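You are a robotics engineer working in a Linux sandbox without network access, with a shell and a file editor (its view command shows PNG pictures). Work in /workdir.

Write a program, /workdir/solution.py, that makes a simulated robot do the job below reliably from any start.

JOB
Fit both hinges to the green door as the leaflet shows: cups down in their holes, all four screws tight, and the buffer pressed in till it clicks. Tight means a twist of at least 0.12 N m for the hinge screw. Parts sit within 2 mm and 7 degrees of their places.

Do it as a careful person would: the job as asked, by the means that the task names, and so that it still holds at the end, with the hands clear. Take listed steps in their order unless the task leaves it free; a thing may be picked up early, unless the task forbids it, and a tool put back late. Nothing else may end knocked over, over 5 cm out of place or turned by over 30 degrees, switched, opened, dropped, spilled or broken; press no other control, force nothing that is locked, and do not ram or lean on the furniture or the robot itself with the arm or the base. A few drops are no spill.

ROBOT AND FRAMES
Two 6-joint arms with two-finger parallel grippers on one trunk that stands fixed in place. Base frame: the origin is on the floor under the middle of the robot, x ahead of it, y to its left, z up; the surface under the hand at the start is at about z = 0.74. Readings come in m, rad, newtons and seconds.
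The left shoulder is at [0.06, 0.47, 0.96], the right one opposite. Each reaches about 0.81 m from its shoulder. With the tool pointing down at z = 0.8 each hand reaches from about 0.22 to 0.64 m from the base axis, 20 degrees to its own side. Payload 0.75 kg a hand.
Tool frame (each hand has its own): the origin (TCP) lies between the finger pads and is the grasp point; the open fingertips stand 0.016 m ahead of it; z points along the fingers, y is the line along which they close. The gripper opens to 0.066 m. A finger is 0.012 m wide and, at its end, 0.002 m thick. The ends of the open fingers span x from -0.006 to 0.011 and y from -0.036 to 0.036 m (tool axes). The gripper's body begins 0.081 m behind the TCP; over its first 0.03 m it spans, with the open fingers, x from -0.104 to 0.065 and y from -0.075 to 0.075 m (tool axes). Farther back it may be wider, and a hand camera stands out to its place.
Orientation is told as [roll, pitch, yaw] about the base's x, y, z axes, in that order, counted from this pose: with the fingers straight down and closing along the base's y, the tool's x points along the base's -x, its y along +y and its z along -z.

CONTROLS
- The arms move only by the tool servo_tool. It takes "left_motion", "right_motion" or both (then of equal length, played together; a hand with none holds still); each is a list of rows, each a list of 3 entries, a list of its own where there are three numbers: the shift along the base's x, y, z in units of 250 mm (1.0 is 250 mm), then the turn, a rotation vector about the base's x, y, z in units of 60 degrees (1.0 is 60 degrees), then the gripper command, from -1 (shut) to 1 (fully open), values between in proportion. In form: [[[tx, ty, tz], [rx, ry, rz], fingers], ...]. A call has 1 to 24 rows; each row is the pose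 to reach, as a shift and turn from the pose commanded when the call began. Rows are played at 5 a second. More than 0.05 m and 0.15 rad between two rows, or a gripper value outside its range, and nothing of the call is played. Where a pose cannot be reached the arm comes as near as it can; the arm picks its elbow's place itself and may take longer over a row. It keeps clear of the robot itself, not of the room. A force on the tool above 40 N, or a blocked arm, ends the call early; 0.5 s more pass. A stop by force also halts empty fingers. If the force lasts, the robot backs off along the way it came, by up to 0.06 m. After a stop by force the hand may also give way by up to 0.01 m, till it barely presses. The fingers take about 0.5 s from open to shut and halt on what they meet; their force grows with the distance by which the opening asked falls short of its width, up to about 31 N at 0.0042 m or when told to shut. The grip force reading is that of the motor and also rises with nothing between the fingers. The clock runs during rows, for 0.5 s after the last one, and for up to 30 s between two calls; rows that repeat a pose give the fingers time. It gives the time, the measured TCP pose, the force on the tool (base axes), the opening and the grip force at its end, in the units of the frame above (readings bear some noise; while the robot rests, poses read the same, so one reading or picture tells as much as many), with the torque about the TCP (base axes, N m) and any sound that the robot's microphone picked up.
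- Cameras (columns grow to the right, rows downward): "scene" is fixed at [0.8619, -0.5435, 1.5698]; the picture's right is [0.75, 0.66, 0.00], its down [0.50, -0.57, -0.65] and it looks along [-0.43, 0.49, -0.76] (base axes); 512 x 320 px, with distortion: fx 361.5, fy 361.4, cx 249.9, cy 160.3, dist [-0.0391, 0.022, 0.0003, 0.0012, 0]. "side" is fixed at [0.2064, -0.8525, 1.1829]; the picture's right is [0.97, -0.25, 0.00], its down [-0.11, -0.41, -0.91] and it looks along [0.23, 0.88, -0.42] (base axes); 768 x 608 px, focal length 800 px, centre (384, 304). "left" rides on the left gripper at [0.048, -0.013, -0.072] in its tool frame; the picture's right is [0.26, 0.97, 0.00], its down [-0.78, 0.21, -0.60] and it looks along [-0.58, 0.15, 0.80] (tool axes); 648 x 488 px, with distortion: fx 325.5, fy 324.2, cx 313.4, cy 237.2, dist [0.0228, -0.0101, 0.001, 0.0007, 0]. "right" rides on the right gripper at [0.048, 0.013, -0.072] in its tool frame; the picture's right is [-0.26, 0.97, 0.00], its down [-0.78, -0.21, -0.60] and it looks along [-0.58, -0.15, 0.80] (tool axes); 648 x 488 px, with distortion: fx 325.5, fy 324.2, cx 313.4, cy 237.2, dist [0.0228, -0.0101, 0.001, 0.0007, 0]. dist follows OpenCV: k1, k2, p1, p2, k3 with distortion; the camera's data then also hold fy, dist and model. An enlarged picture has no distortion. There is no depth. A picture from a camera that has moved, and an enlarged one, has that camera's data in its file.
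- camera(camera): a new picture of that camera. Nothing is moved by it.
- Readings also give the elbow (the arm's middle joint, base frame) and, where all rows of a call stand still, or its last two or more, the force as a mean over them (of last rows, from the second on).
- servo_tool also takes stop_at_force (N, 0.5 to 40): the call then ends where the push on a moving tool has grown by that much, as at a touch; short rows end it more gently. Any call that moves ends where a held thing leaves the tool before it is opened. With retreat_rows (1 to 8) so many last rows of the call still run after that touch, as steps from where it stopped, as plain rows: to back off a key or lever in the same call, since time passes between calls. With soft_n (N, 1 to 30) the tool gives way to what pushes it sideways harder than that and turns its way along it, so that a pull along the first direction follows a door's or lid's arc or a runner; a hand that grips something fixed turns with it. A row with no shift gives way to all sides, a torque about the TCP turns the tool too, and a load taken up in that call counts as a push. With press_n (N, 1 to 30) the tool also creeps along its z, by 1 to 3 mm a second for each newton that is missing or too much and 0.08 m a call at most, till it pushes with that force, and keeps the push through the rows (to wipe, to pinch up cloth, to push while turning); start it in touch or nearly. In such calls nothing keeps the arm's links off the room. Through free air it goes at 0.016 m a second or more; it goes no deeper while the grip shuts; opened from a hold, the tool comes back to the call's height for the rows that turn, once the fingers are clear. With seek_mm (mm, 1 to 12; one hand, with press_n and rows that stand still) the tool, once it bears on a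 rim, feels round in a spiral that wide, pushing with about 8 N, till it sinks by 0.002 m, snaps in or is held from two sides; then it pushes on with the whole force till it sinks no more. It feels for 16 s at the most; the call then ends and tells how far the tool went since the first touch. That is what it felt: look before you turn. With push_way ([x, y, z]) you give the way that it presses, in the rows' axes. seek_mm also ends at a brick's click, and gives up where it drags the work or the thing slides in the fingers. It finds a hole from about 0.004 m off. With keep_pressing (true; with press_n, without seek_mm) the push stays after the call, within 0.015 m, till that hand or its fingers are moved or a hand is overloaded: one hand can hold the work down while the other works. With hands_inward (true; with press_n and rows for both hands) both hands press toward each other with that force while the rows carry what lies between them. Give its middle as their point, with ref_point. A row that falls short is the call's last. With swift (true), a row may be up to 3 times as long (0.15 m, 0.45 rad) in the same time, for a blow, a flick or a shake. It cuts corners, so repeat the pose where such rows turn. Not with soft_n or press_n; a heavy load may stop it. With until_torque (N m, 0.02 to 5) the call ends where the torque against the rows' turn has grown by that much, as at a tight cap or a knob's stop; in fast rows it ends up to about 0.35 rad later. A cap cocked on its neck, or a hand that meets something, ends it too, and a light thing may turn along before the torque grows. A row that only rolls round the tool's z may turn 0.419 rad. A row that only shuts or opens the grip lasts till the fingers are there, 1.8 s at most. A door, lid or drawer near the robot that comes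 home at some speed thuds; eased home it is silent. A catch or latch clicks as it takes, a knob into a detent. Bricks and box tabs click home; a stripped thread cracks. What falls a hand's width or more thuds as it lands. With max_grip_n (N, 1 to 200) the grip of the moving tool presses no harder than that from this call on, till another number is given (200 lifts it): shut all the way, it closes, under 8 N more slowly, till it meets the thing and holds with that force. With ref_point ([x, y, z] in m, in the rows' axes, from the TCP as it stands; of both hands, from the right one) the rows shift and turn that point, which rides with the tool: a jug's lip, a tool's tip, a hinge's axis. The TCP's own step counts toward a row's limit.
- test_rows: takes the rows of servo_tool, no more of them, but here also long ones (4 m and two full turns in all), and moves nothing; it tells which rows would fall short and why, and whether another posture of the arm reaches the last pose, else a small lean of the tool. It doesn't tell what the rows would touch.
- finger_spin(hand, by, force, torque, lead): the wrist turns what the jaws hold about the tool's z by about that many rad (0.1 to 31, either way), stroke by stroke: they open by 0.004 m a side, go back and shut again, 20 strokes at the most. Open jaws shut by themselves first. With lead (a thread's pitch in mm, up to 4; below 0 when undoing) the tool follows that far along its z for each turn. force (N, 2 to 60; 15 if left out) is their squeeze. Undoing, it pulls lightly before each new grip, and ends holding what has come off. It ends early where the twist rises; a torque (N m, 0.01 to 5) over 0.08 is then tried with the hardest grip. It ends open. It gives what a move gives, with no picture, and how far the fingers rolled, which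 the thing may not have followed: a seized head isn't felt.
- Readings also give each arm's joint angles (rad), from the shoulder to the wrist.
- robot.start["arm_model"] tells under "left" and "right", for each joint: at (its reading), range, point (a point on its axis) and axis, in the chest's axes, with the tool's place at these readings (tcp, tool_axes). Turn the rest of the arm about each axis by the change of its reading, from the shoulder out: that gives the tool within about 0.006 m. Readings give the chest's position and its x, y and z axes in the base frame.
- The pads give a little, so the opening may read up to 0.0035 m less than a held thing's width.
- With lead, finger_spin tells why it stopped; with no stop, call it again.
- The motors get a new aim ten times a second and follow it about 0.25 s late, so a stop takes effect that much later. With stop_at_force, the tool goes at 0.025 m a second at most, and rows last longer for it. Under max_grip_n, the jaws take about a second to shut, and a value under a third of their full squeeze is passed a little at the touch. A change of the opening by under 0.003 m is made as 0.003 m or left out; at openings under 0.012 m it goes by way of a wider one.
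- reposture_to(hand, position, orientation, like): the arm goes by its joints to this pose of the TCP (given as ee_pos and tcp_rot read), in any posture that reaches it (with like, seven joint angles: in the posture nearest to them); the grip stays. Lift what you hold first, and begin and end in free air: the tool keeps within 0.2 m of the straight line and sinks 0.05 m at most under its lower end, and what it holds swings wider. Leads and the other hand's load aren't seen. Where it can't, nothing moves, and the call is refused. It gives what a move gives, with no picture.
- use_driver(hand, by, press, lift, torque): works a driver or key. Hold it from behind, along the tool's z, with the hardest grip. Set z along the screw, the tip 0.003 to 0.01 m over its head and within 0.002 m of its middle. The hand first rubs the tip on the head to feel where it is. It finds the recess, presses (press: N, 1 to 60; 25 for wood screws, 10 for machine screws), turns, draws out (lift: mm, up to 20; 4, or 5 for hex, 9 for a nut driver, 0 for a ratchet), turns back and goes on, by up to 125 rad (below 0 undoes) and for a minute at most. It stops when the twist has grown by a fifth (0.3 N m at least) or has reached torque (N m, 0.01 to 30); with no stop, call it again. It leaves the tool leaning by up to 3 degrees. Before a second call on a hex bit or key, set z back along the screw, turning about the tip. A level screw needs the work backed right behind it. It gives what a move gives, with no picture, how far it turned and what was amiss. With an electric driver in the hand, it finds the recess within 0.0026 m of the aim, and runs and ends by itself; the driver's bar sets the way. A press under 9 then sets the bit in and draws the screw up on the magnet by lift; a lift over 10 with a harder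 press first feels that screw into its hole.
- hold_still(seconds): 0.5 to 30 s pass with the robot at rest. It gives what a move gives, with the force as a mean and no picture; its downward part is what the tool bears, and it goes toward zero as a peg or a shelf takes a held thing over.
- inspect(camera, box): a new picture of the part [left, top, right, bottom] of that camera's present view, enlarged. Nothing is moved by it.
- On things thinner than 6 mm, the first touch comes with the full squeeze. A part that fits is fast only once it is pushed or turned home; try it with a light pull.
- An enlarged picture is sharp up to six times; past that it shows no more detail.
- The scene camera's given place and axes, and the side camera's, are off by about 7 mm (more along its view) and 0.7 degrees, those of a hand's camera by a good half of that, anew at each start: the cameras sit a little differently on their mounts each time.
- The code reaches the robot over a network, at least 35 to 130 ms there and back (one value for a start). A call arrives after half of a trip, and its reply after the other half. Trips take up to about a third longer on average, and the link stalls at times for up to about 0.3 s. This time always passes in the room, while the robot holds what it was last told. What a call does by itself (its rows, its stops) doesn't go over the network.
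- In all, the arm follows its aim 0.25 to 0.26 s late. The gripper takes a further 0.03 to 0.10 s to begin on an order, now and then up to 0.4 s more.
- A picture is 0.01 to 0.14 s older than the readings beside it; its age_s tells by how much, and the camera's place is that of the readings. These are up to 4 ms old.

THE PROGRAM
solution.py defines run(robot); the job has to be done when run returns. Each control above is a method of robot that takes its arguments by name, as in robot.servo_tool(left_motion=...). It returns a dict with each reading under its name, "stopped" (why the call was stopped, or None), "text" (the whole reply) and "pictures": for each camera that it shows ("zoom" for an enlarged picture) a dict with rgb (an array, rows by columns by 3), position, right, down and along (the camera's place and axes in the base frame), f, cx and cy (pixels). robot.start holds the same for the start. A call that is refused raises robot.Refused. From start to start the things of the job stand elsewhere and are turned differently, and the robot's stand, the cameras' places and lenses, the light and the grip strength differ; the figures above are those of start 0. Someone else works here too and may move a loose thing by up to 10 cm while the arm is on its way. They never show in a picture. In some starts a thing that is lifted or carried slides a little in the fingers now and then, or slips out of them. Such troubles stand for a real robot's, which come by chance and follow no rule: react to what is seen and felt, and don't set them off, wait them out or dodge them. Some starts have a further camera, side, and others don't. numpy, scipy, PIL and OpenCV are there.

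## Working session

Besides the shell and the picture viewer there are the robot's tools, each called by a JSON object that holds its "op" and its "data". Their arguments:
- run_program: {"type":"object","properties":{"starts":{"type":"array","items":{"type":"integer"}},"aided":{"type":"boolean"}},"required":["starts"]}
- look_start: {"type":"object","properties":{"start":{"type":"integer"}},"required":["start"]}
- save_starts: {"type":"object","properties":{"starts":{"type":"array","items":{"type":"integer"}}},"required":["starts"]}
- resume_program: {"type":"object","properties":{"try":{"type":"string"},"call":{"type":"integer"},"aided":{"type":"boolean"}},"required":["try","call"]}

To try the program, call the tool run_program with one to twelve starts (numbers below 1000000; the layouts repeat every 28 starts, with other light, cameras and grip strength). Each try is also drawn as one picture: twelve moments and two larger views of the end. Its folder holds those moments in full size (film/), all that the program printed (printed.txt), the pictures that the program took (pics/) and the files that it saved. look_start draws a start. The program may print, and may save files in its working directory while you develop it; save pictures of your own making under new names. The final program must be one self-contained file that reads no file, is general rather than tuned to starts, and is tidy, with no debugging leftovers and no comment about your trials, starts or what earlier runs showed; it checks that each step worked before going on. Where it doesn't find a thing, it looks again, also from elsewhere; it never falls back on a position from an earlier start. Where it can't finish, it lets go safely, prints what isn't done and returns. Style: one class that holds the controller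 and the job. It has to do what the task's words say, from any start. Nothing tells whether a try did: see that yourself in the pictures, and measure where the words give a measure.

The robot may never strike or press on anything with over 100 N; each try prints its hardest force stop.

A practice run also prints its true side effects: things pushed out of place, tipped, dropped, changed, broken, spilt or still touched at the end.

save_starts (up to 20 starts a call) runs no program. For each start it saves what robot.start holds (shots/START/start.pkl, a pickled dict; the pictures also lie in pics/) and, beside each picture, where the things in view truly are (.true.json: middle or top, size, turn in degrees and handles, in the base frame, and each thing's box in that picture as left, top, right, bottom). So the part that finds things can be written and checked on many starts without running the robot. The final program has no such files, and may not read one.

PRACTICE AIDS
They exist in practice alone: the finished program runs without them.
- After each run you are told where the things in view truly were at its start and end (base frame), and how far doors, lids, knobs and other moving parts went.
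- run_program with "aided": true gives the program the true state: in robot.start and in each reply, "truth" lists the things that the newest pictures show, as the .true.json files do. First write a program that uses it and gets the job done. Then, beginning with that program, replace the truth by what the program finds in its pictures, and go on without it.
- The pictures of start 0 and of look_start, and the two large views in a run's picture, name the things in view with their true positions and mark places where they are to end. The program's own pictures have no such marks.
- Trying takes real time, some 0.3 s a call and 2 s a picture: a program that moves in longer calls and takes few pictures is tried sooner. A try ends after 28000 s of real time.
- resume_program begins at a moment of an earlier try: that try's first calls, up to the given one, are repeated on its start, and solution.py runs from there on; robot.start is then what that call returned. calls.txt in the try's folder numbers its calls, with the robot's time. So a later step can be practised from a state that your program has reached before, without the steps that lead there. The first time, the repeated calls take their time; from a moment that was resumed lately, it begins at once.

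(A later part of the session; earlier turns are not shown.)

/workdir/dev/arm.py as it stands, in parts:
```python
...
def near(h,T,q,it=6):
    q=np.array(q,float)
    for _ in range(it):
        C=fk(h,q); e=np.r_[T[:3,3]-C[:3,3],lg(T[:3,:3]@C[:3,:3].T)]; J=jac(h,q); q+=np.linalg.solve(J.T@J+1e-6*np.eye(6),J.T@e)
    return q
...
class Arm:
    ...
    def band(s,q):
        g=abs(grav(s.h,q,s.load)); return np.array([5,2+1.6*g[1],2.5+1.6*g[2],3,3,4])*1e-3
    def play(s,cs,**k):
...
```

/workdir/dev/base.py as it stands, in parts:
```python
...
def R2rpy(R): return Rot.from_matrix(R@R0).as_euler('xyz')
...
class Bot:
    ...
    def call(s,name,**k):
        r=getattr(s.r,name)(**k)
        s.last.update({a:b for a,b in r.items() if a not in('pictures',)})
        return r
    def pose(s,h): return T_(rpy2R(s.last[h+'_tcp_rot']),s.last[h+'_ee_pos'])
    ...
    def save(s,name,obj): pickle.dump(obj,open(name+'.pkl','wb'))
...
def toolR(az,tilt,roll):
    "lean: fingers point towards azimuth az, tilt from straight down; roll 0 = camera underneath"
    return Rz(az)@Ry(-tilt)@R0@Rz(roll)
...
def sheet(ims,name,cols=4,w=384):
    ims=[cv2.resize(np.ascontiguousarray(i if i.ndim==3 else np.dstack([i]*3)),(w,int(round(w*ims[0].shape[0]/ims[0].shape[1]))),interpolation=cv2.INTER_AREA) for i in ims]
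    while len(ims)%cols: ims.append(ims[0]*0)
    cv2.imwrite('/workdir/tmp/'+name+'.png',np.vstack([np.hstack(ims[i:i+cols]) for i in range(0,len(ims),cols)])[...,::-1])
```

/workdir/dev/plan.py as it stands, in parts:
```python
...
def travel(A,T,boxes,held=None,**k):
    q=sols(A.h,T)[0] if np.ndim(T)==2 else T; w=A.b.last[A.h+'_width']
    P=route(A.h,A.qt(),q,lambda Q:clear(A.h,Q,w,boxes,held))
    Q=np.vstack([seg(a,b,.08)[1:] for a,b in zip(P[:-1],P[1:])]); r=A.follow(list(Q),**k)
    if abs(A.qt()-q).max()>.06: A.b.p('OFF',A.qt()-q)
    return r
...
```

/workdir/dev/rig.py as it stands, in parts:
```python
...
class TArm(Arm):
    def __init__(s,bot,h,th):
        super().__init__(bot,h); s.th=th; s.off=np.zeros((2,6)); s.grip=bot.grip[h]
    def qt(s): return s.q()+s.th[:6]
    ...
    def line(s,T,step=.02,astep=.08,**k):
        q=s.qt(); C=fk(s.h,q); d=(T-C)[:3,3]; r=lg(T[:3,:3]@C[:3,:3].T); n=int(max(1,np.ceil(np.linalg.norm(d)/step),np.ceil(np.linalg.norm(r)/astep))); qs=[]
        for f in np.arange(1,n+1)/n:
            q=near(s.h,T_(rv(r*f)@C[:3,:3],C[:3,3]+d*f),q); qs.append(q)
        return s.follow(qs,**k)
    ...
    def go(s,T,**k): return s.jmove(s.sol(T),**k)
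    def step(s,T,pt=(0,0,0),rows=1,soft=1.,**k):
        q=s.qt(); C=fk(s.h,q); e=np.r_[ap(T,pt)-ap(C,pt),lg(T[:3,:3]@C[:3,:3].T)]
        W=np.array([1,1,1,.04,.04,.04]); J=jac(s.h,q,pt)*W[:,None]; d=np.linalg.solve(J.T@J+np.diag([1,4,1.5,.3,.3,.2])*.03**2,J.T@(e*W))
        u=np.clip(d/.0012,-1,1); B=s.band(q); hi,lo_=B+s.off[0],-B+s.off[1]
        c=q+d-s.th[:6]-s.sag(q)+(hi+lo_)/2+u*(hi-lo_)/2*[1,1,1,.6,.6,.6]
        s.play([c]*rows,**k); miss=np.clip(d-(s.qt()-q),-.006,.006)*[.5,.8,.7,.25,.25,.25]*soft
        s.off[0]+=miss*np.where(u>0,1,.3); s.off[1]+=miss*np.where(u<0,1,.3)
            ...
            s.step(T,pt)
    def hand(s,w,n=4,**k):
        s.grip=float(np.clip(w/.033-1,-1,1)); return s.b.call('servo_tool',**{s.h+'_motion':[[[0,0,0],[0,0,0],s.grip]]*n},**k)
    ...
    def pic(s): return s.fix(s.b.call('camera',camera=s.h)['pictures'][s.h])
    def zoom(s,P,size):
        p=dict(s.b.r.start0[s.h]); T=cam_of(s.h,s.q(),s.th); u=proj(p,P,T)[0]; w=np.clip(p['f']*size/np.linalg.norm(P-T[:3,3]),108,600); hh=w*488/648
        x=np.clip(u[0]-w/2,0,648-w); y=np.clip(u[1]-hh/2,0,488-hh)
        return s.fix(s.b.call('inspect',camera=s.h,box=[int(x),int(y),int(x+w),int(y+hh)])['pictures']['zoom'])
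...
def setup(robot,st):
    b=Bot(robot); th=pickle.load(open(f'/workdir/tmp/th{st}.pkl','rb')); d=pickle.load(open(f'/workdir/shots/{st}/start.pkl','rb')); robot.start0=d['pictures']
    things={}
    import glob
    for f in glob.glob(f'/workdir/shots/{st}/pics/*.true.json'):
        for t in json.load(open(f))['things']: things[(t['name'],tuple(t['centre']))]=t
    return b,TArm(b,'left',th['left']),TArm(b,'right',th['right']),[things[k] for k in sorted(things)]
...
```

{"op": "resume_program", "data": {"try": "013_start9", "call": 27, "aided": true}}

```text
start 9: the program crashed; ended at 139 s after 125 calls; force stops 0; side effects: dr tools power is still touched; picture: runs/017_start9/film.png
truly, at the start (base frame, m): concealed hinge middle [0.367, 0.286, 0.783], turned 100.0 degrees; concealed hinge middle [0.511, 0.436, 0.783], turned 157.0 degrees; hinge screw middle [0.469, -0.432, 0.744], turned 95.0 degrees; hinge screw middle [0.402, -0.437, 0.744], turned -177.0 degrees; hinge screw middle [0.335, -0.115, 0.744], turned 168.0 degrees; hinge screw middle [0.513, -0.386, 0.744], turned -54.0 degrees; door buffer middle [0.421, -0.222, 0.748], turned 171.0 degrees; screw block middle [0.445, -0.3, 0.749], turned -90.0 degrees; electric cross screwdriver middle [0.675, -0.316, 0.899], turned -84.0 degrees; way bar (green end pushed in: it drives in; red: o middle [0.67, -0.316, 0.848], slid to 0.005 (shut -0.005, open 0.005); wall unit door middle [0.505, 0.0, 0.749], turned -90.0 degrees; cross screwdriver middle [0.684, -0.399, 0.841], turned -84.0 degrees; electric cross screwdriver shaft middle [0.676, -0.316, 0.795], turned to -0.0 degrees (shut 0.0, open 360.0); tool block middle [0.68, -0.358, 0.775], turned -84.0 degrees
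truly, at the end (base frame, m): concealed hinge middle [0.367, 0.286, 0.783], turned 100.0 degrees; concealed hinge middle [0.511, 0.436, 0.783], turned 157.0 degrees; hinge screw middle [0.469, -0.432, 0.744], turned 95.0 degrees; hinge screw middle [0.402, -0.437, 0.744], turned -177.0 degrees; hinge screw middle [0.335, -0.115, 0.744], turned 168.0 degrees; hinge screw middle [0.513, -0.386, 0.744], turned -54.0 degrees; door buffer middle [0.421, -0.222, 0.748], turned 171.0 degrees; way bar (green end pushed in: it drives in; red: o middle [0.597, 0.078, 0.912], slid to 0.005 (shut -0.005, open 0.005); electric cross screwdriver middle [0.6, 0.079, 0.962], turned -55.0 degrees; electric cross screwdriver shaft middle [0.603, 0.083, 0.859], turned to 0.3 degrees (shut 0.0, open 360.0); wall unit door middle [0.505, 0.0, 0.749], turned -90.0 degrees; leaflet middle [0.845, 0.07, 0.873], turned -88.0 degrees; hinge block middle [0.515, 0.31, 0.749], turned -90.0 degrees; screw block middle [0.445, -0.3, 0.749], turned -90.0 degrees
truly, parts that move: way bar (green end pushed in: it drives in; red: o slides from -5 (shut) to 5 (open) mm: 5 at the start, 5 to 5 on the way, 5 at the end; electric cross screwdriver shaft turns from 0 (shut) to 360 (open) degrees: -0 at the start, -0 to 0.3 on the way, 0.3 at the end
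Traceback (most recent call last):
  File "<string>", line 14, in run
  File "<string>", line 9, in test
  File "/workdir/dev/rig.py", line 37, in fine
    s.step(T,pt)
    ~~~~~~^^^^^^
  File "/workdir/dev/rig.py", line 30, in step
    s.play([c]*rows,**k); miss=np.clip(d-(s.qt()-q),-.006,.006)*[.5,.8,.7,.25,.25,.25]*soft
    ~~~~~~^^^^^^^^^^^^^^
  File "/workdir/dev/arm.py", line 31, in play
    r=s.b.call('servo_tool',**{s.h+'_motion':rows},**k); s.cmd=X[-1]
  File "/workdir/dev/base.py", line 49, in call
    r=getattr(s.r,name)(**k)
Refused: row 1 steps farther than a row can; nothing moved
```

```bash
cd /workdir; cat $(ls -d runs/* | tail -1)/log.txt
```

```text
[16.1  5.6  1.8  1.8  2.1  1.2  1.9  3.5  1.3  2.4  2.1] [-0.1  0.2 -0.2]
[9.8 4.  1.5 2.8 3.4 3.5 1.5 2.8 0.5 0.4 1.9] [-0.3  0.3 -0.1]
[5.8 3.7 1.3 1.  0.9 0.6 1.  0.2 0.9 0.8 0.5] [-0.1  0.1 -0.1]
[5.5 1.  1.1 2.7 1.8 0.9 1.8 1.2 0.9 1.9 2.2] [ 0.3 -0.1 -0.2]
[8.  3.2 1.2 1.4 0.6 2.2 1.9 4.4 3.3 3.6 1.4] [-0.   0.1  0.1]
[7.5 2.1 1.8 1.2 1.  1.  0.9 0.7 1.7 0.7 1.5] [-0.2  0.2  0.1]
off [[ -0.63  10.57  -2.55  -9.51   3.57  12.55]
 [  0.17  12.76  -0.61 -11.83   1.98  11.8 ]] [ 0.8   0.6   1.74 -2.35  0.71 -0.55]
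[20.8  2.2  2.8  2.8  2.9  0.5  0.6  1.3  0.9  1.1  1.4] [ 0.3 -0.2  0.3]
[6.6 2.5 1.2 4.3 7.5 2.9 3.  2.1 0.8 4.2 2. ] [ 1.1 -0.8  0.7]
[4.8 1.4 0.7 1.8 1.4 0.7 0.9 0.8 1.3 0.4 1.5] [ 0.9 -0.6  0.7]
[4.9 6.4 0.8 1.9 3.8 4.6 3.7 0.9 4.1 2.2 2.2] [ 0.7 -0.9  0.5]
[3.8 1.8 2.5 2.2 0.7 5.2 1.  1.9 1.  2.3 2.8] [ 0.5  0.5 -0.2]
[ 1.   1.4  1.8 10.   3.8  4.7  1.6  1.4  3.5  2.   6.2] [ 0.9 -0.7  0.3]
off [[ -0.1   23.43 -17.54  14.12  -2.28  -2.88]
 [ -2.75  17.11 -15.79   6.3   -7.92 -16.1 ]] [ 0.86  1.04  0.86 -2.1   0.28 -0.97]
OFF [ 0.31 -0.2  -0.35  0.51  1.12  0.26]
```

```bash
cd /workdir; cat > dev/exp.py <<'E'
from plan import *
def run(robot):
    b,L,R,th=setup(robot,9); R.load=.4; R.cmd=fk('right',R.q()-R.sag(R.q()))
    T0=R.T(); tip=ap(inv(T0),[.675,-.316,.827])
    def at(P,az): Rm=Rz(az)@T0[:3,:3]; return T_(Rm,np.array(P)-Rm@tip)
    R.line(at([.6,-.316,.85],0)); R.line(at([.56,-.1,.81],.2)); c0=near('right',R.cmd,R.q()); rec=[]
    def go(c):
        T=fk('right',c); t=time.time(); b.call('reposture_to',hand='right',position=T[:3,3].tolist(),orientation=R2rpy(T[:3,:3]).tolist(),like=q7(c)); R.cmd=T
        rec.append((c.copy(),R.q(),b.last['right_wrist_force'],b.last['right_ft_torque'],b.last['t']))
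        if len(rec)<3: b.p(b.last['text'],time.time()-t)
    for i in range(6): go(c0)
    for j in (0,3,4,5):
        for k in list(range(0,15))+list(range(15,-15,-1))+list(range(-15,1,5)): go(c0+np.eye(6)[j]*k*1e-3)
    b.save('recs',rec)
    dl=np.array([.015,-.045,-.02,.015,.012,.015]); X=[]
    for i in range(14):
        R.play([c0+dl*f for f in(.6,1,1,.6,.3,.12,0)]); X.append(np.r_[(R.q()-c0),ap(R.T(),tip)]*1e3); b.p(X[-1])
    b.p(np.std(X[1:],0))
E
rm -f tmp/a.png
```

```text
(no output)
```

{"op": "resume_program", "data": {"try": "013_start9", "call": 27, "aided": true}}

```text
start 9: the program ran to its end; ended at 222 s after 218 calls; force stops 0; side effects: dr tools power is still touched; picture: runs/018_start9/film.png
truly, at the start (base frame, m): concealed hinge middle [0.367, 0.286, 0.783], turned 100.0 degrees; concealed hinge middle [0.511, 0.436, 0.783], turned 157.0 degrees; hinge screw middle [0.469, -0.432, 0.744], turned 95.0 degrees; hinge screw middle [0.402, -0.437, 0.744], turned -177.0 degrees; hinge screw middle [0.335, -0.115, 0.744], turned 168.0 degrees; hinge screw middle [0.513, -0.386, 0.744], turned -54.0 degrees; door buffer middle [0.421, -0.222, 0.748], turned 171.0 degrees; screw block middle [0.445, -0.3, 0.749], turned -90.0 degrees; electric cross screwdriver middle [0.675, -0.316, 0.899], turned -84.0 degrees; way bar (green end pushed in: it drives in; red: o middle [0.67, -0.316, 0.848], slid to 0.005 (shut -0.005, open 0.005); wall unit door middle [0.505, 0.0, 0.749], turned -90.0 degrees; cross screwdriver middle [0.684, -0.399, 0.841], turned -84.0 degrees; electric cross screwdriver shaft middle [0.676, -0.316, 0.795], turned to -0.0 degrees (shut 0.0, open 360.0); tool block middle [0.68, -0.358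, 0.775], turned -84.0 degrees
truly, at the end (base frame, m): concealed hinge middle [0.367, 0.286, 0.783], turned 100.0 degrees; concealed hinge middle [0.511, 0.436, 0.783], turned 157.0 degrees; hinge screw middle [0.469, -0.432, 0.744], turned 95.0 degrees; hinge screw middle [0.402, -0.437, 0.744], turned -177.0 degrees; hinge screw middle [0.335, -0.115, 0.744], turned 168.0 degrees; hinge screw middle [0.513, -0.386, 0.744], turned -54.0 degrees; door buffer middle [0.421, -0.222, 0.748], turned 171.0 degrees; electric cross screwdriver middle [0.547, -0.095, 0.91], turned -70.0 degrees; way bar (green end pushed in: it drives in; red: o middle [0.547, -0.093, 0.859], slid to 0.005 (shut -0.005, open 0.005); electric cross screwdriver shaft middle [0.556, -0.087, 0.807], turned to -1373.4 degrees (shut 0.0, open 360.0); wall unit door middle [0.505, 0.0, 0.749], turned -90.0 degrees; screw block middle [0.445, -0.3, 0.749], turned -90.0 degrees; tool block middle [0.68, -0.358, 0.775], turned -84.0 degrees; cross screwdriver middle [0.684, -0.399, 0.841], turned -84.0 degrees; leaflet middle [0.845, 0.07, 0.873], turned -88.0 degrees
truly, parts that move: way bar (green end pushed in: it drives in; red: o slides from -5 (shut) to 5 (open) mm: 5 at the start, 5 to 5 on the way, 5 at the end; electric cross screwdriver shaft turns from 0 (shut) to 360 (open) degrees: -0 at the start, -1373.4 to 0.3 on the way, -1373.4 at the end
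```

```bash
cd /workdir; grep -v -E "^(left|chest)" $(ls -d runs/* | tail -1)/log.txt | tail -30; cd dev; cat > t1.py <<'E'
from plan import *
import glob,sys
R=pickle.load(open(sorted(glob.glob('../runs/*/recs.pkl'))[-1],'rb')); C=np.array([r[0] for r in R]); Q=np.array([r[1] for r in R]); n=len(R); print(n,C[0],R[-1][4]-R[0][4])
ims=[]; k=1500//n
for j in range(6):
    im=np.full((130,1500,3),255,'u1'); m=(Q-C)[:,j].mean()
    for y in range(-20,21,10): cv2.line(im,(0,65-y*3),(1500,65-y*3),(220,220,220))
    for i in range(n):
        cv2.circle(im,(i*k,int(65-(C[i,j]-C[0,j])*3000)),1,(255,0,0),-1); cv2.circle(im,(i*k,int(65-(Q[i,j]-C[0,j]-m)*3000)),1,(0,0,255),-1)
    ims.append(im); print(j,m*1e3)
sheet(ims,'a',1,1500)
E
python3 t1.py; ls -la ../tmp/a.png
```

```text
right_wrist_force: [-1.8, -2.8, -2.3]
right_ft_torque: [0.01, 0.0, -0.02]
right_width: 0.0417
right_grip_force: 33.2
right_joint angles: [0.803, 0.597, 0.0, 1.73, -2.388, 0.719, -0.499]
right_elbow: [0.2109, -0.3132, 1.1749]
t: 40.0
right_ee_pos: [0.5499, -0.0931, 0.9354]
right_tcp_rot: [-0.18, 1.4, -2.995]
right_wrist_force: [-2.9, -2.0, -1.1]
right_ft_torque: [-0.03, 0.03, -0.04]
right_width: 0.0417
right_grip_force: 32.9
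right_joint angles: [0.803, 0.597, 0.0, 1.73, -2.388, 0.719, -0.499]
right_elbow: [0.2121, -0.3131, 1.175]
[  5.86  16.54   4.76   9.52  -7.02  -1.75 560.78 -94.19 820.37]
[  4.42  13.63   7.89   2.52  -7.03   5.82 560.81 -94.22 821.4 ]
[  7.09   1.44   1.29  -0.11   1.85   9.44 563.95 -90.19 833.42]
[ 11.8    1.56   3.57  -2.36   6.65  15.89 562.2  -87.94 833.43]
[  8.91   4.77  -1.65  -4.49   3.87   9.18 564.15 -88.79 833.22]
[  8.5    3.31   0.17   0.44   5.66  10.48 564.07 -89.58 833.35]
[  7.77   2.63   0.12  -2.71   1.53  12.32 563.8  -89.19 833.29]
[  7.23   2.48  -1.35   4.24   0.51   7.27 564.16 -89.93 833.31]
[ 11.42   0.68   4.71  -8.04   3.61  10.98 562.04 -88.33 833.37]
[  9.59  -1.59   5.5    2.46   2.1    7.01 562.28 -90.13 833.43]
[  7.89   1.76   2.15  -3.01   3.67   9.46 563.79 -90.01 833.4 ]
[  6.61   1.03   3.1   -5.3    2.23   7.13 564.05 -90.85 833.36]
[ 12.76   1.45  -0.42   4.93  -0.02   3.76 561.93 -87.67 833.41]
[  8.91   4.33  -3.57   0.13   0.91   5.02 564.18 -88.76 833.43]
[2.21 3.47 3.1  3.72 3.2  3.14 1.11 1.6  3.19]
202 [ 0.8   0.58  1.71 -2.4   0.72 -0.49] 155.2
0 0.18814858517226507
1 23.72787364439941
2 14.053978389683762
3 7.316300015293413
4 -8.656589365778983
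5 -0.5446625015168258
-rw-r--r-- 1 agent agent 31651 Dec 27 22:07 ../tmp/a.png
```

View /workdir/tmp/a.png

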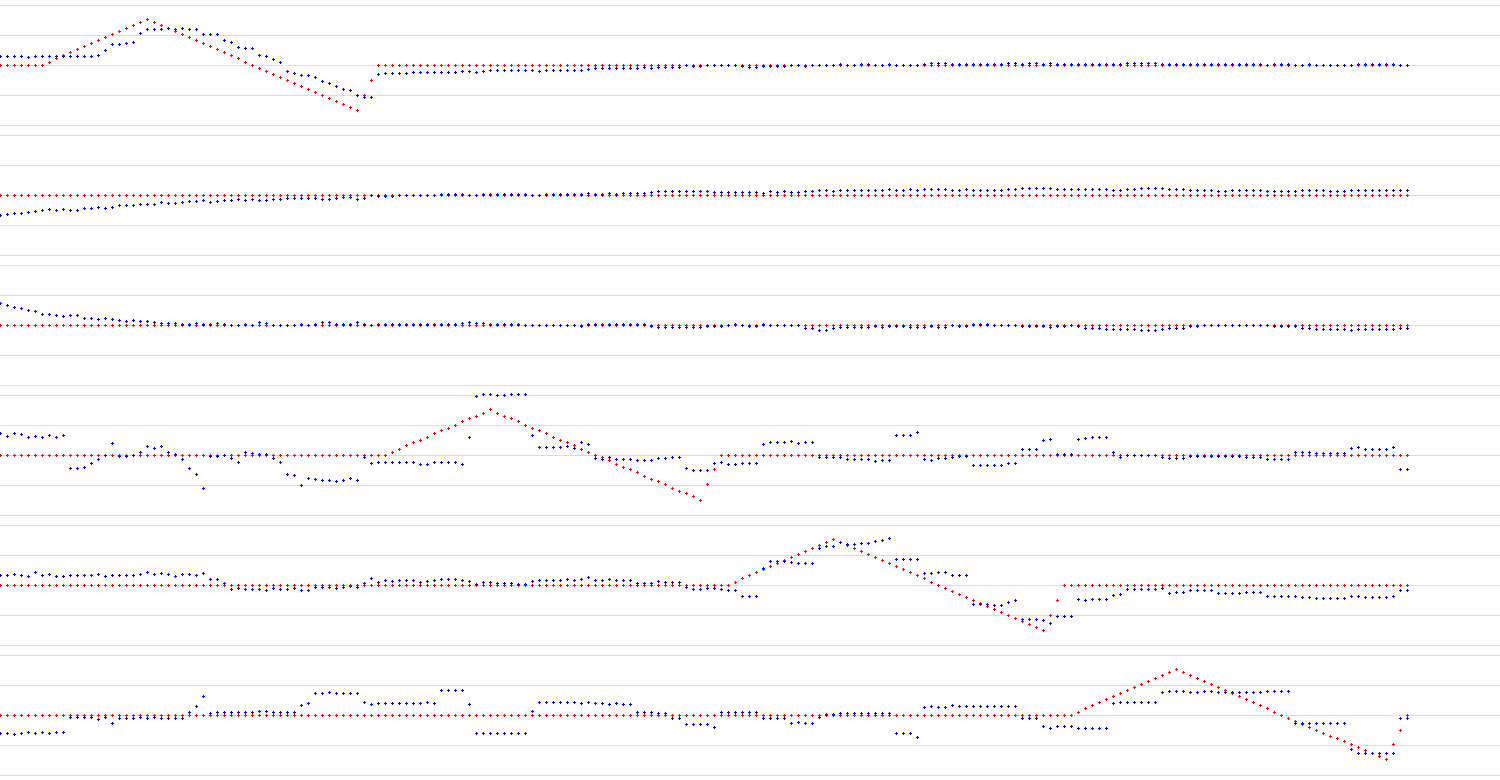

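View /workdir/runs/018_start9/film.png

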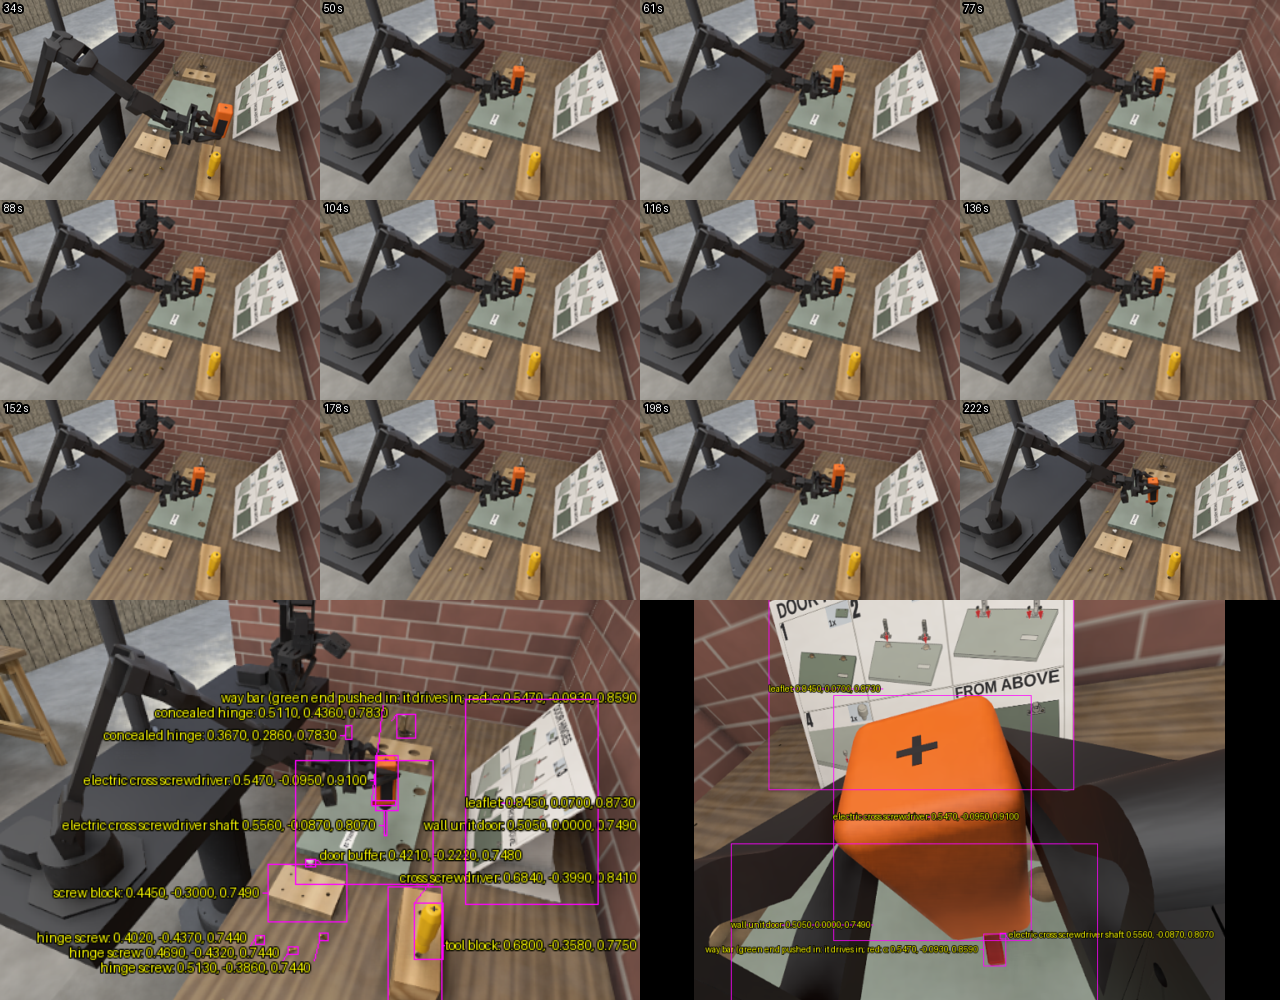

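```bash
cd /workdir
python3 - <<'E'
s=open('/workdir/dev/rig.py').read()
i=s.index('    def step(');j=s.index('    def hand(')
s=s[:i]+'''    def pinv(s,q,pt):
        W=np.array([1,1,1,.05,.05,.05]); J=jac(s.h,q,pt)*W[:,None]; return np.linalg.solve(J.T@J+np.eye(6)*.012**2,J.T)*W
    def dab(s,T,pt=(0,0,0),way=(0,0,-1),lift=.004,gain=.6,deep=0.,**k):
        way=np.asarray(way,float); q=near(s.h,T,s.qt()); K=s.pinv(q,pt); v=K[:,:3]@way; sg=np.where(v>-.15,1,-1); B=s.band(q)
        c=q-s.th[:6]-s.sag(q)+sg*B+s.corr; back=c-v*lift-sg*(2*B+.003)
        s.play([back,back,c-v*lift,c-v*lift/2]+[c+v*deep*f for f in np.linspace(0,1,1+int(np.ceil(deep/.003)))],**k)
        C=s.T(); e=np.r_[ap(T,pt)-ap(C,pt),lg(T[:3,:3]@C[:3,:3].T)]; e0=e.copy()
        if deep: e[:3]-=way*(e[:3]@way)
        s.corr+=gain*K@e; return -e0[:3]*1e3
    def fine(s,T,pt=(0,0,0),tol=.7,n=6,log=None,**k):
        for i in range(n):
            e=s.dab(T,pt,gain=(1,.7,.5,.4)[min(i,3)],**k)
            if log is not None: log.append(e)
            if np.linalg.norm(e)<tol: break
        return e
'''+s[j:]
s=s.replace("s.off=np.zeros((2,6))","s.corr=np.zeros(6)")
open('/workdir/dev/rig.py','w').write(s)
E
cat > dev/exp.py <<'E'
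from plan import *
def run(robot):
    b,L,R,th=setup(robot,9); rng=np.random.default_rng(0)
    def test(A,T,pt):
        lg_=[]; A.fine(T,pt,tol=0,n=14,log=lg_); lg_=np.array(lg_); b.p(np.round(lg_.T,1),lg_[3:].std(0),A.corr*1e3,A.qt(),np.round(lg(A.T()[:3,:3]@T[:3,:3].T)/D,1))
    for P,az,t,ro in(([.45,-.3,.82],.5,35,0),([.6,-.1,.82],.6,40,0),([.4,-.4,.82],2,30,2.)):
        T=T_(toolR(az,t*D,ro),P); travel(R,T,[]); test(R,T,[0,0,.025])
    T=T_(toolR(.3,78*D,np.pi),[.6,-.1,.9]); travel(R,T,[]); test(R,T,[-.11,0,.03])
E
rm -f tmp/a.png
```

```text
(no output)
```

{"op": "run_program", "data": {"starts": [9], "aided": true}}

```text
start 9: the program crashed; ended at 0 s after 0 calls; force stops 0; side effects: none; picture: runs/019_start9/film.png
truly, at the start (base frame, m): concealed hinge middle [0.367, 0.286, 0.783], turned 100.0 degrees; concealed hinge middle [0.511, 0.436, 0.783], turned 157.0 degrees; hinge screw middle [0.469, -0.432, 0.744], turned 95.0 degrees; hinge screw middle [0.402, -0.437, 0.744], turned -177.0 degrees; hinge screw middle [0.335, -0.115, 0.744], turned 168.0 degrees; hinge screw middle [0.513, -0.386, 0.744], turned -54.0 degrees; door buffer middle [0.421, -0.222, 0.748], turned 171.0 degrees; screw block middle [0.445, -0.3, 0.749], turned -90.0 degrees; electric cross screwdriver middle [0.675, -0.316, 0.899], turned -84.0 degrees; way bar (green end pushed in: it drives in; red: o middle [0.67, -0.316, 0.848], slid to 0.005 (shut -0.005, open 0.005); wall unit door middle [0.505, 0.0, 0.749], turned -90.0 degrees; cross screwdriver middle [0.684, -0.399, 0.841], turned -84.0 degrees; electric cross screwdriver shaft middle [0.676, -0.316, 0.795], turned to -0.0 degrees (shut 0.0, open 360.0); tool block middle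 [0.68, -0.358, 0.775], turned -84.0 degrees
truly, at the end (base frame, m): concealed hinge middle [0.367, 0.286, 0.783], turned 100.0 degrees; concealed hinge middle [0.511, 0.436, 0.783], turned 157.0 degrees; hinge screw middle [0.469, -0.432, 0.744], turned 95.0 degrees; hinge screw middle [0.402, -0.437, 0.744], turned -177.0 degrees; hinge screw middle [0.335, -0.115, 0.744], turned 168.0 degrees; hinge screw middle [0.513, -0.386, 0.744], turned -54.0 degrees; door buffer middle [0.421, -0.222, 0.748], turned 171.0 degrees; screw block middle [0.445, -0.3, 0.749], turned -90.0 degrees; electric cross screwdriver middle [0.675, -0.316, 0.899], turned -84.0 degrees; way bar (green end pushed in: it drives in; red: o middle [0.67, -0.316, 0.848], slid to 0.005 (shut -0.005, open 0.005); wall unit door middle [0.505, 0.0, 0.749], turned -90.0 degrees; cross screwdriver middle [0.684, -0.399, 0.841], turned -84.0 degrees; electric cross screwdriver shaft middle [0.676, -0.316, 0.795], turned to -0.0 degrees (shut 0.0, open 360.0); tool block middle [0.68, -0.358, 0.775], turned -84.0 degrees
truly, parts that move: way bar (green end pushed in: it drives in; red: o slides from -5 (shut) to 5 (open) mm: 5 at the start, 5 to 5 on the way, 5 at the end; electric cross screwdriver shaft turns from 0 (shut) to 360 (open) degrees: -0 at the start, -0 to -0 on the way, -0 at the end
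Traceback (most recent call last):
  File "<string>", line 7, in run
  File "/workdir/dev/plan.py", line 65, in travel
    q=sols(A.h,T)[0] if np.ndim(T)==2 else T; w=A.b.last[A.h+'_width']
      ~~~~~~~~~~~^^^
IndexError: list index out of range
```

```bash
cd /workdir; cat $(ls -d runs/* | tail -1)/log.txt
```

```text
(no output)
```

```bash
cd /workdir; cat >> dev/plan.py <<'E'
def ikv(h,T):
    T=np.asarray(T); w=T[:,:3,3]-.1997*T[:,:3,2]-SH[h]; a0=np.arctan2(w[:,1],w[:,0]); r=np.hypot(w[:,0],w[:,1])
    L1=np.hypot(.3,.05955); off=np.arctan2(.05955,.3); c=((w**2).sum(1)-L1*L1-.09)/(.6*L1); e=np.arccos(np.clip(c,-1,1))
    a1=np.arctan2(r,w[:,2])-np.arctan2(.3*np.sin(e),L1+.3*np.cos(e))-off; a2=e+off
    M=Rot.from_euler('ZY',np.c_[a0,a1+a2]).as_matrix().transpose(0,2,1)@T[:,:3,:3]
    Q=np.c_[a0,a1,a2,np.arctan2(M[:,1,2],M[:,0,2]),np.arccos(np.clip(M[:,2,2],-1,1)),np.arctan2(M[:,2,1],-M[:,2,0])]*sgn(h)
    ease=np.minimum(np.minimum((Q-LO).min(1),(HI-Q).min(1))*2,np.minimum(Q[:,4]-.1,e-.2)); return Q,np.where(abs(c)<1,ease,-1-abs(c))
E
sed -i 's/(\[.45,-.3,.82\],.5,35,0)/([.45,-.3,.82],1.2,35,0)/' dev/exp.py; cd dev; python3 -c "
from plan import *
for P,az,t,ro in(([.45,-.3,.82],1.2,35,0),([.45,-.3,.82],.5,35,0),([.6,-.1,.82],.6,40,0),([.4,-.4,.82],2,30,2.),([.6,-.1,.9],.3,78,np.pi)): print(ikv('right',[T_(toolR(az,t*D,ro),P)]))"
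```

```text
(array([[ 0.18,  0.38,  2.09,  1.05,  0.6 , -1.89]]), array([0.5]))
(array([[ 0.38,  0.29,  2.25,  1.66,  0.07, -1.76]]), array([-0.03]))
(array([[ 0.6 ,  0.84,  1.23, -0.  ,  0.37,  0.  ]]), array([0.27]))
(array([[-0.05,  0.42,  1.97,  0.52,  1.08, -0.38]]), array([0.98]))
(array([[ 0.72,  0.74,  1.55, -2.4 ,  0.63, -0.55]]), array([0.53]))
```

{"op": "run_program", "data": {"starts": [9], "aided": true}}

```text
start 9: the program ran to its end; ended at 114 s after 63 calls; force stops 0; side effects: none; picture: runs/020_start9/film.png
truly, at the start (base frame, m): concealed hinge middle [0.367, 0.286, 0.783], turned 100.0 degrees; concealed hinge middle [0.511, 0.436, 0.783], turned 157.0 degrees; hinge screw middle [0.469, -0.432, 0.744], turned 95.0 degrees; hinge screw middle [0.402, -0.437, 0.744], turned -177.0 degrees; hinge screw middle [0.335, -0.115, 0.744], turned 168.0 degrees; hinge screw middle [0.513, -0.386, 0.744], turned -54.0 degrees; door buffer middle [0.421, -0.222, 0.748], turned 171.0 degrees; screw block middle [0.445, -0.3, 0.749], turned -90.0 degrees; electric cross screwdriver middle [0.675, -0.316, 0.899], turned -84.0 degrees; way bar (green end pushed in: it drives in; red: o middle [0.67, -0.316, 0.848], slid to 0.005 (shut -0.005, open 0.005); wall unit door middle [0.505, 0.0, 0.749], turned -90.0 degrees; cross screwdriver middle [0.684, -0.399, 0.841], turned -84.0 degrees; electric cross screwdriver shaft middle [0.676, -0.316, 0.795], turned to -0.0 degrees (shut 0.0, open 360.0); tool block middle [0.68, -0.358, 0.775], turned -84.0 degrees
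truly, at the end (base frame, m): concealed hinge middle [0.367, 0.286, 0.783], turned 100.0 degrees; concealed hinge middle [0.511, 0.436, 0.783], turned 157.0 degrees; hinge screw middle [0.469, -0.432, 0.744], turned 95.0 degrees; hinge screw middle [0.402, -0.437, 0.744], turned -177.0 degrees; hinge screw middle [0.335, -0.115, 0.744], turned 168.0 degrees; hinge screw middle [0.513, -0.386, 0.744], turned -54.0 degrees; door buffer middle [0.421, -0.222, 0.748], turned 171.0 degrees; wall unit door middle [0.505, 0.0, 0.749], turned -90.0 degrees; electric cross screwdriver middle [0.675, -0.316, 0.899], turned -84.0 degrees; way bar (green end pushed in: it drives in; red: o middle [0.67, -0.316, 0.848], slid to 0.005 (shut -0.005, open 0.005); electric cross screwdriver shaft middle [0.676, -0.316, 0.795], turned to -0.0 degrees (shut 0.0, open 360.0); screw block middle [0.445, -0.3, 0.749], turned -90.0 degrees; tool block middle [0.68, -0.358, 0.775], turned -84.0 degrees; leaflet middle [0.845, 0.07, 0.873], turned -88.0 degrees; cross screwdriver middle [0.684, -0.399, 0.841], turned -84.0 degrees; hinge block middle [0.515, 0.31, 0.749], turned -90.0 degrees
truly, parts that move: way bar (green end pushed in: it drives in; red: o slides from -5 (shut) to 5 (open) mm: 5 at the start, 5 to 5 on the way, 5 at the end; electric cross screwdriver shaft turns from 0 (shut) to 360 (open) degrees: -0 at the start, -0 to -0 on the way, -0 at the end
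```

```bash
cd /workdir; cat $(ls -d runs/* | tail -1)/log.txt
```

```text
[[ 0.3  0.6 -0.1 -0.4  0.6 -1.4 -0.1  1.6  0.4 -0.3  0.2  0.7 -0.4 -0.4]
 [ 0.5 -0.2 -0.2  0.  -0.5 -0.  -0.5  0.6 -0.3  0.3  0.6 -1.  -0.3  1.1]
 [-1.6  1.  -0.5 -0.9  0.1 -0.5  0.4  2.3 -0.  -1.8  1.   1.9 -0.9 -0.5]] [0.75 0.59 1.18] [-3.28 -1.4   0.05 -2.21  8.41  0.58] [ 0.18  0.38  2.09  1.05  0.59 -1.89] [-0.1 -0.1  0.1]
[[ 0.7  0.1  0.4 -1.8 -0.9 -0.4 -3.3  0.1  2.1 -0.9  1.1 -1.4 -1.7  1.8]
 [-3.6  0.3  1.5 -0.4 -0.5  0.6 -0.9  1.1  1.9 -0.8  0.5 -0.8 -2.1  0.5]
 [-2.2  0.5  0.8 -1.9 -1.6  0.5 -2.3  1.6  0.5  0.1  1.8 -0.9 -2.7  3.6]] [1.57 1.06 1.88] [-0.64 -0.19 -3.37 -1.69 -1.57 -6.14] [0.6  0.83 1.23 0.   0.37 0.  ] [ 0.5 -0.3 -0.2]
[[ 3.5 -2.  -0.5  0.5 -0.1  0.3 -1.3  0.3 -0.9 -0.3  1.9 -0.2  0.9 -0.4]
 [-1.3  1.4  0.2  0.5 -0.2 -0.1 -0.2 -0.7  0.   1.1 -0.8 -0.2  0.2 -0.2]
 [ 0.6 -0.2 -2.3 -1.  -0.5 -0.2 -1.2  1.   1.4 -0.4 -0.2  0.4  0.9 -0.5]] [0.82 0.5  0.81] [-2.38 -3.73  2.93  2.56  1.   -1.77] [-0.06  0.42  1.97  0.53  1.08 -0.39] [ 0.4  0.  -0. ]
[[ 1.1  0.9  0.1 -2.2  0.6  1.7 -1.3 -0.2  0.2 -0.1 -0.5  0.7  0.2 -0.1]
 [-0.4 -0.7  0.6 -0.5 -0.5  1.1 -0.4 -1.3  0.7  0.4  0.2 -1.3  2.5 -0. ]
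 [ 1.1 -0.9  0.6 -0.3 -0.9  2.1 -1.4  0.8 -2.3 -0.5  1.1  0.6  1.6 -0.4]] [0.98 1.06 1.28] [-1.61 -5.01  3.52  6.66 -6.28 -7.06] [ 0.72  0.74  1.55 -2.39  0.63 -0.55] [-0.1  0.1 -0.1]
```

```bash
cd /workdir; cat > dev/exp.py <<'E'
from plan import *
def run(robot):
    b,L,R,th=setup(robot,9); A=R; pt=[0,0,.025]
    T=T_(toolR(.6,40*D,0),[.6,-.1,.82]); travel(R,T,[]); c0=near('right',R.cmd,R.q())
    dl=np.array([.015,-.035,-.025,.015,.015,.015])
    for name,fs in(('fast',(1,1,.4,0)),('slow',(1,1,.6,.4,.3,.2,.15,.1,.05,0)),('hold',(1,1,.4,0,0,0,0,0)),('small',(.1,0))):
        X=[]
        for i in range(10):
            R.play([c0+dl*f for f in fs]); X.append(np.r_[(R.q()-c0),ap(R.T(),pt)-ap(T,pt)]*1e3)
        X=np.array(X); b.p(name,X[1:].std(0)); b.p(np.round(X.T[:6],1))
E
rm -f tmp/a.png
```

```text
(no output)
```

{"op": "run_program", "data": {"starts": [9], "aided": true}}

```text
start 9: the program ran to its end; ended at 75 s after 41 calls; force stops 0; side effects: none; picture: runs/021_start9/film.png
truly, at the start (base frame, m): concealed hinge middle [0.367, 0.286, 0.783], turned 100.0 degrees; concealed hinge middle [0.511, 0.436, 0.783], turned 157.0 degrees; hinge screw middle [0.469, -0.432, 0.744], turned 95.0 degrees; hinge screw middle [0.402, -0.437, 0.744], turned -177.0 degrees; hinge screw middle [0.335, -0.115, 0.744], turned 168.0 degrees; hinge screw middle [0.513, -0.386, 0.744], turned -54.0 degrees; door buffer middle [0.421, -0.222, 0.748], turned 171.0 degrees; screw block middle [0.445, -0.3, 0.749], turned -90.0 degrees; electric cross screwdriver middle [0.675, -0.316, 0.899], turned -84.0 degrees; way bar (green end pushed in: it drives in; red: o middle [0.67, -0.316, 0.848], slid to 0.005 (shut -0.005, open 0.005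); wall unit door middle [0.505, 0.0, 0.749], turned -90.0 degrees; cross screwdriver middle [0.684, -0.399, 0.841], turned -84.0 degrees; electric cross screwdriver shaft middle [0.676, -0.316, 0.795], turned to -0.0 degrees (shut 0.0, open 360.0); tool block middle [0.68, -0.358, 0.775], turned -84.0 degrees
truly, at the end (base frame, m): concealed hinge middle [0.367, 0.286, 0.783], turned 100.0 degrees; concealed hinge middle [0.511, 0.436, 0.783], turned 157.0 degrees; hinge screw middle [0.469, -0.432, 0.744], turned 95.0 degrees; hinge screw middle [0.402, -0.437, 0.744], turned -177.0 degrees; hinge screw middle [0.335, -0.115, 0.744], turned 168.0 degrees; hinge screw middle [0.513, -0.386, 0.744], turned -54.0 degrees; door buffer middle [0.421, -0.222, 0.748], turned 171.0 degrees; wall unit door middle [0.505, 0.0, 0.749], turned -90.0 degrees; way bar (green end pushed in: it drives in; red: o middle [0.67, -0.316, 0.848], slid to 0.005 (shut -0.005, open 0.005); electric cross screwdriver shaft middle [0.676, -0.316, 0.795], turned to -0.0 degrees (shut 0.0, open 360.0); electric cross screwdriver middle [0.675, -0.316, 0.899], turned -84.0 degrees; screw block middle [0.445, -0.3, 0.749], turned -90.0 degrees; tool block middle [0.68, -0.358, 0.775], turned -84.0 degrees; leaflet middle [0.845, 0.07, 0.873], turned -88.0 degrees; cross screwdriver middle [0.684, -0.399, 0.841], turned -84.0 degrees; hinge block middle [0.515, 0.31, 0.749], turned -90.0 degrees
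truly, parts that move: way bar (green end pushed in: it drives in; red: o slides from -5 (shut) to 5 (open) mm: 5 at the start, 5 to 5 on the way, 5 at the end; electric cross screwdriver shaft turns from 0 (shut) to 360 (open) degrees: -0 at the start, -0 to -0 on the way, -0 at the end
```

```bash
cd /workdir; cat $(ls -d runs/* | tail -1)/log.txt
```

```text
fast [2.16 2.77 5.88 7.01 3.71 7.28 1.18 0.66 0.9 ]
[[  9.9   7.    2.2   5.9   6.    5.6   8.8   4.7   7.4   1.8]
 [ 14.9  17.4  22.6  16.5  17.5  16.8  13.7  14.8  12.1  16.6]
 [  0.8  -4.2 -14.9   4.6  -4.1  -1.6   1.9  -2.1   4.9  -7.6]
 [ -5.4  -0.3  10.   -2.6  -2.1  -5.2 -14.    1.4  -9.6   6.3]
 [  5.6   5.1  14.5   2.1   8.6   4.4   7.1   8.9   6.2  12.6]
 [ 10.8   7.3  -3.2   9.    2.7  11.9  16.2  -0.2   8.9  -7.9]]
slow [1.21 1.07 2.27 4.53 2.92 4.55 0.81 0.53 1.05]
[[ 5.3  3.3  4.9  3.   3.3  3.1  2.4  6.4  5.1  4.2]
 [15.6 16.2 13.6 13.2 13.7 14.2 15.3 15.2 15.1 12.8]
 [ 1.  -0.2  3.   1.7  2.2 -2.8  2.8 -0.1  2.9  5.5]
 [ 3.4 -2.2  1.7 -0.5  4.8  6.6  4.6 -7.9 -0.2  6.8]
 [ 3.1 10.6  7.   2.2  3.8  5.2  1.6  6.2  8.8  2.6]
 [-2.7  4.1  2.4  2.2 -2.6 -4.5 -4.6  8.9  3.  -4.9]]
hold [1.32 3.67 7.03 6.59 3.31 5.1  1.14 0.88 0.78]
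[[  4.8   3.1   3.3   7.6   4.7   4.7   3.9   2.9   4.5   4.2]
 [ 13.   11.2  14.8  10.1  10.7  21.9  14.7  15.1  11.6   9.3]
 [  4.6   1.2  -2.2   5.2   8.7 -12.5  -0.5  -4.5   6.8  11.5]
 [ -8.6   1.4   4.7  -7.3  -1.8   1.9   5.1  11.4   7.7 -10.4]
 [  3.9   7.3   8.8   8.2   0.8  10.4   5.5   9.    7.9   0.8]
 [ 14.6   0.4  -1.3   9.1   8.1   2.1   1.   -8.   -1.4   6.7]]
small [0.09 2.35 2.06 4.79 4.   3.13 0.57 0.79 0.53]
[[  3.9   4.    4.1   4.2   4.    4.    4.    4.1   4.1   3.8]
 [  9.5  12.2  14.   15.3  16.7  18.5  18.6  18.7  18.8  18.9]
 [ 11.8  10.2   9.    8.5   5.9   4.9   4.8   4.9   4.8   4.7]
 [-10.7 -11.2 -11.2 -14.2  -3.8  -2.1  -2.   -2.2  -2.2  -1.4]
 [  9.2   8.7  11.2  11.6  12.7   3.5   6.4   3.4   1.4   3.3]
 [  8.9   9.2   9.2  13.    6.2   4.5   4.4   4.1   4.1   3.2]]
```

```bash
cd /workdir; cat > dev/exp.py <<'E'
from plan import *
def run(robot):
    b,L,R,th=setup(robot,9); A=R; pt=[0,0,.025]; rec=[]
    T=T_(toolR(.6,40*D,np.pi/2),[.56,-.16,.81]); travel(R,T,[]); c0=near('right',R.cmd,R.q())
    dl=np.array([.015,-.035,-.025,.015,.015,.015])
    def go(cs):
        R.play(cs); rec.append((cs[-1],R.q(),b.q('right'),b.pose('right'),R.zoom(np.array([.612,-.115,.758]),.09) if 0 else R.pic()))
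    for i in range(10): go([c0+dl*f for f in (1,1,.6,.3,.1,0)])
    for k in range(0,-24,-1): go([c0+np.eye(6)[4]*k*1e-3])
    b.save('recs',rec)
E
rm -f tmp/a.png
```

```text
(no output)
```

{"op": "run_program", "data": {"starts": [9], "aided": true}}

```text
start 9: the program crashed; ended at 0 s after 0 calls; force stops 0; side effects: none; picture: runs/022_start9/film.png
truly, at the start (base frame, m): concealed hinge middle [0.367, 0.286, 0.783], turned 100.0 degrees; concealed hinge middle [0.511, 0.436, 0.783], turned 157.0 degrees; hinge screw middle [0.469, -0.432, 0.744], turned 95.0 degrees; hinge screw middle [0.402, -0.437, 0.744], turned -177.0 degrees; hinge screw middle [0.335, -0.115, 0.744], turned 168.0 degrees; hinge screw middle [0.513, -0.386, 0.744], turned -54.0 degrees; door buffer middle [0.421, -0.222, 0.748], turned 171.0 degrees; screw block middle [0.445, -0.3, 0.749], turned -90.0 degrees; electric cross screwdriver middle [0.675, -0.316, 0.899], turned -84.0 degrees; way bar (green end pushed in: it drives in; red: o middle [0.67, -0.316, 0.848], slid to 0.005 (shut -0.005, open 0.005); wall unit door middle [0.505, 0.0, 0.749], turned -90.0 degrees; cross screwdriver middle [0.684, -0.399, 0.841], turned -84.0 degrees; electric cross screwdriver shaft middle [0.676, -0.316, 0.795], turned to -0.0 degrees (shut 0.0, open 360.0); tool block middle [0.68, -0.358, 0.775], turned -84.0 degrees
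truly, at the end (base frame, m): concealed hinge middle [0.367, 0.286, 0.783], turned 100.0 degrees; concealed hinge middle [0.511, 0.436, 0.783], turned 157.0 degrees; hinge screw middle [0.469, -0.432, 0.744], turned 95.0 degrees; hinge screw middle [0.402, -0.437, 0.744], turned -177.0 degrees; hinge screw middle [0.335, -0.115, 0.744], turned 168.0 degrees; hinge screw middle [0.513, -0.386, 0.744], turned -54.0 degrees; door buffer middle [0.421, -0.222, 0.748], turned 171.0 degrees; screw block middle [0.445, -0.3, 0.749], turned -90.0 degrees; electric cross screwdriver middle [0.675, -0.316, 0.899], turned -84.0 degrees; way bar (green end pushed in: it drives in; red: o middle [0.67, -0.316, 0.848], slid to 0.005 (shut -0.005, open 0.005); wall unit door middle [0.505, 0.0, 0.749], turned -90.0 degrees; cross screwdriver middle [0.684, -0.399, 0.841], turned -84.0 degrees; electric cross screwdriver shaft middle [0.676, -0.316, 0.795], turned to -0.0 degrees (shut 0.0, open 360.0); tool block middle [0.68, -0.358, 0.775], turned -84.0 degrees
truly, parts that move: way bar (green end pushed in: it drives in; red: o slides from -5 (shut) to 5 (open) mm: 5 at the start, 5 to 5 on the way, 5 at the end; electric cross screwdriver shaft turns from 0 (shut) to 360 (open) degrees: -0 at the start, -0 to -0 on the way, -0 at the end
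Traceback (most recent call last):
  File "<string>", line 4, in run
  File "/workdir/dev/plan.py", line 65, in travel
    q=sols(A.h,T)[0] if np.ndim(T)==2 else T; w=A.b.last[A.h+'_width']
      ~~~~~~~~~~~^^^
IndexError: list index out of range
```

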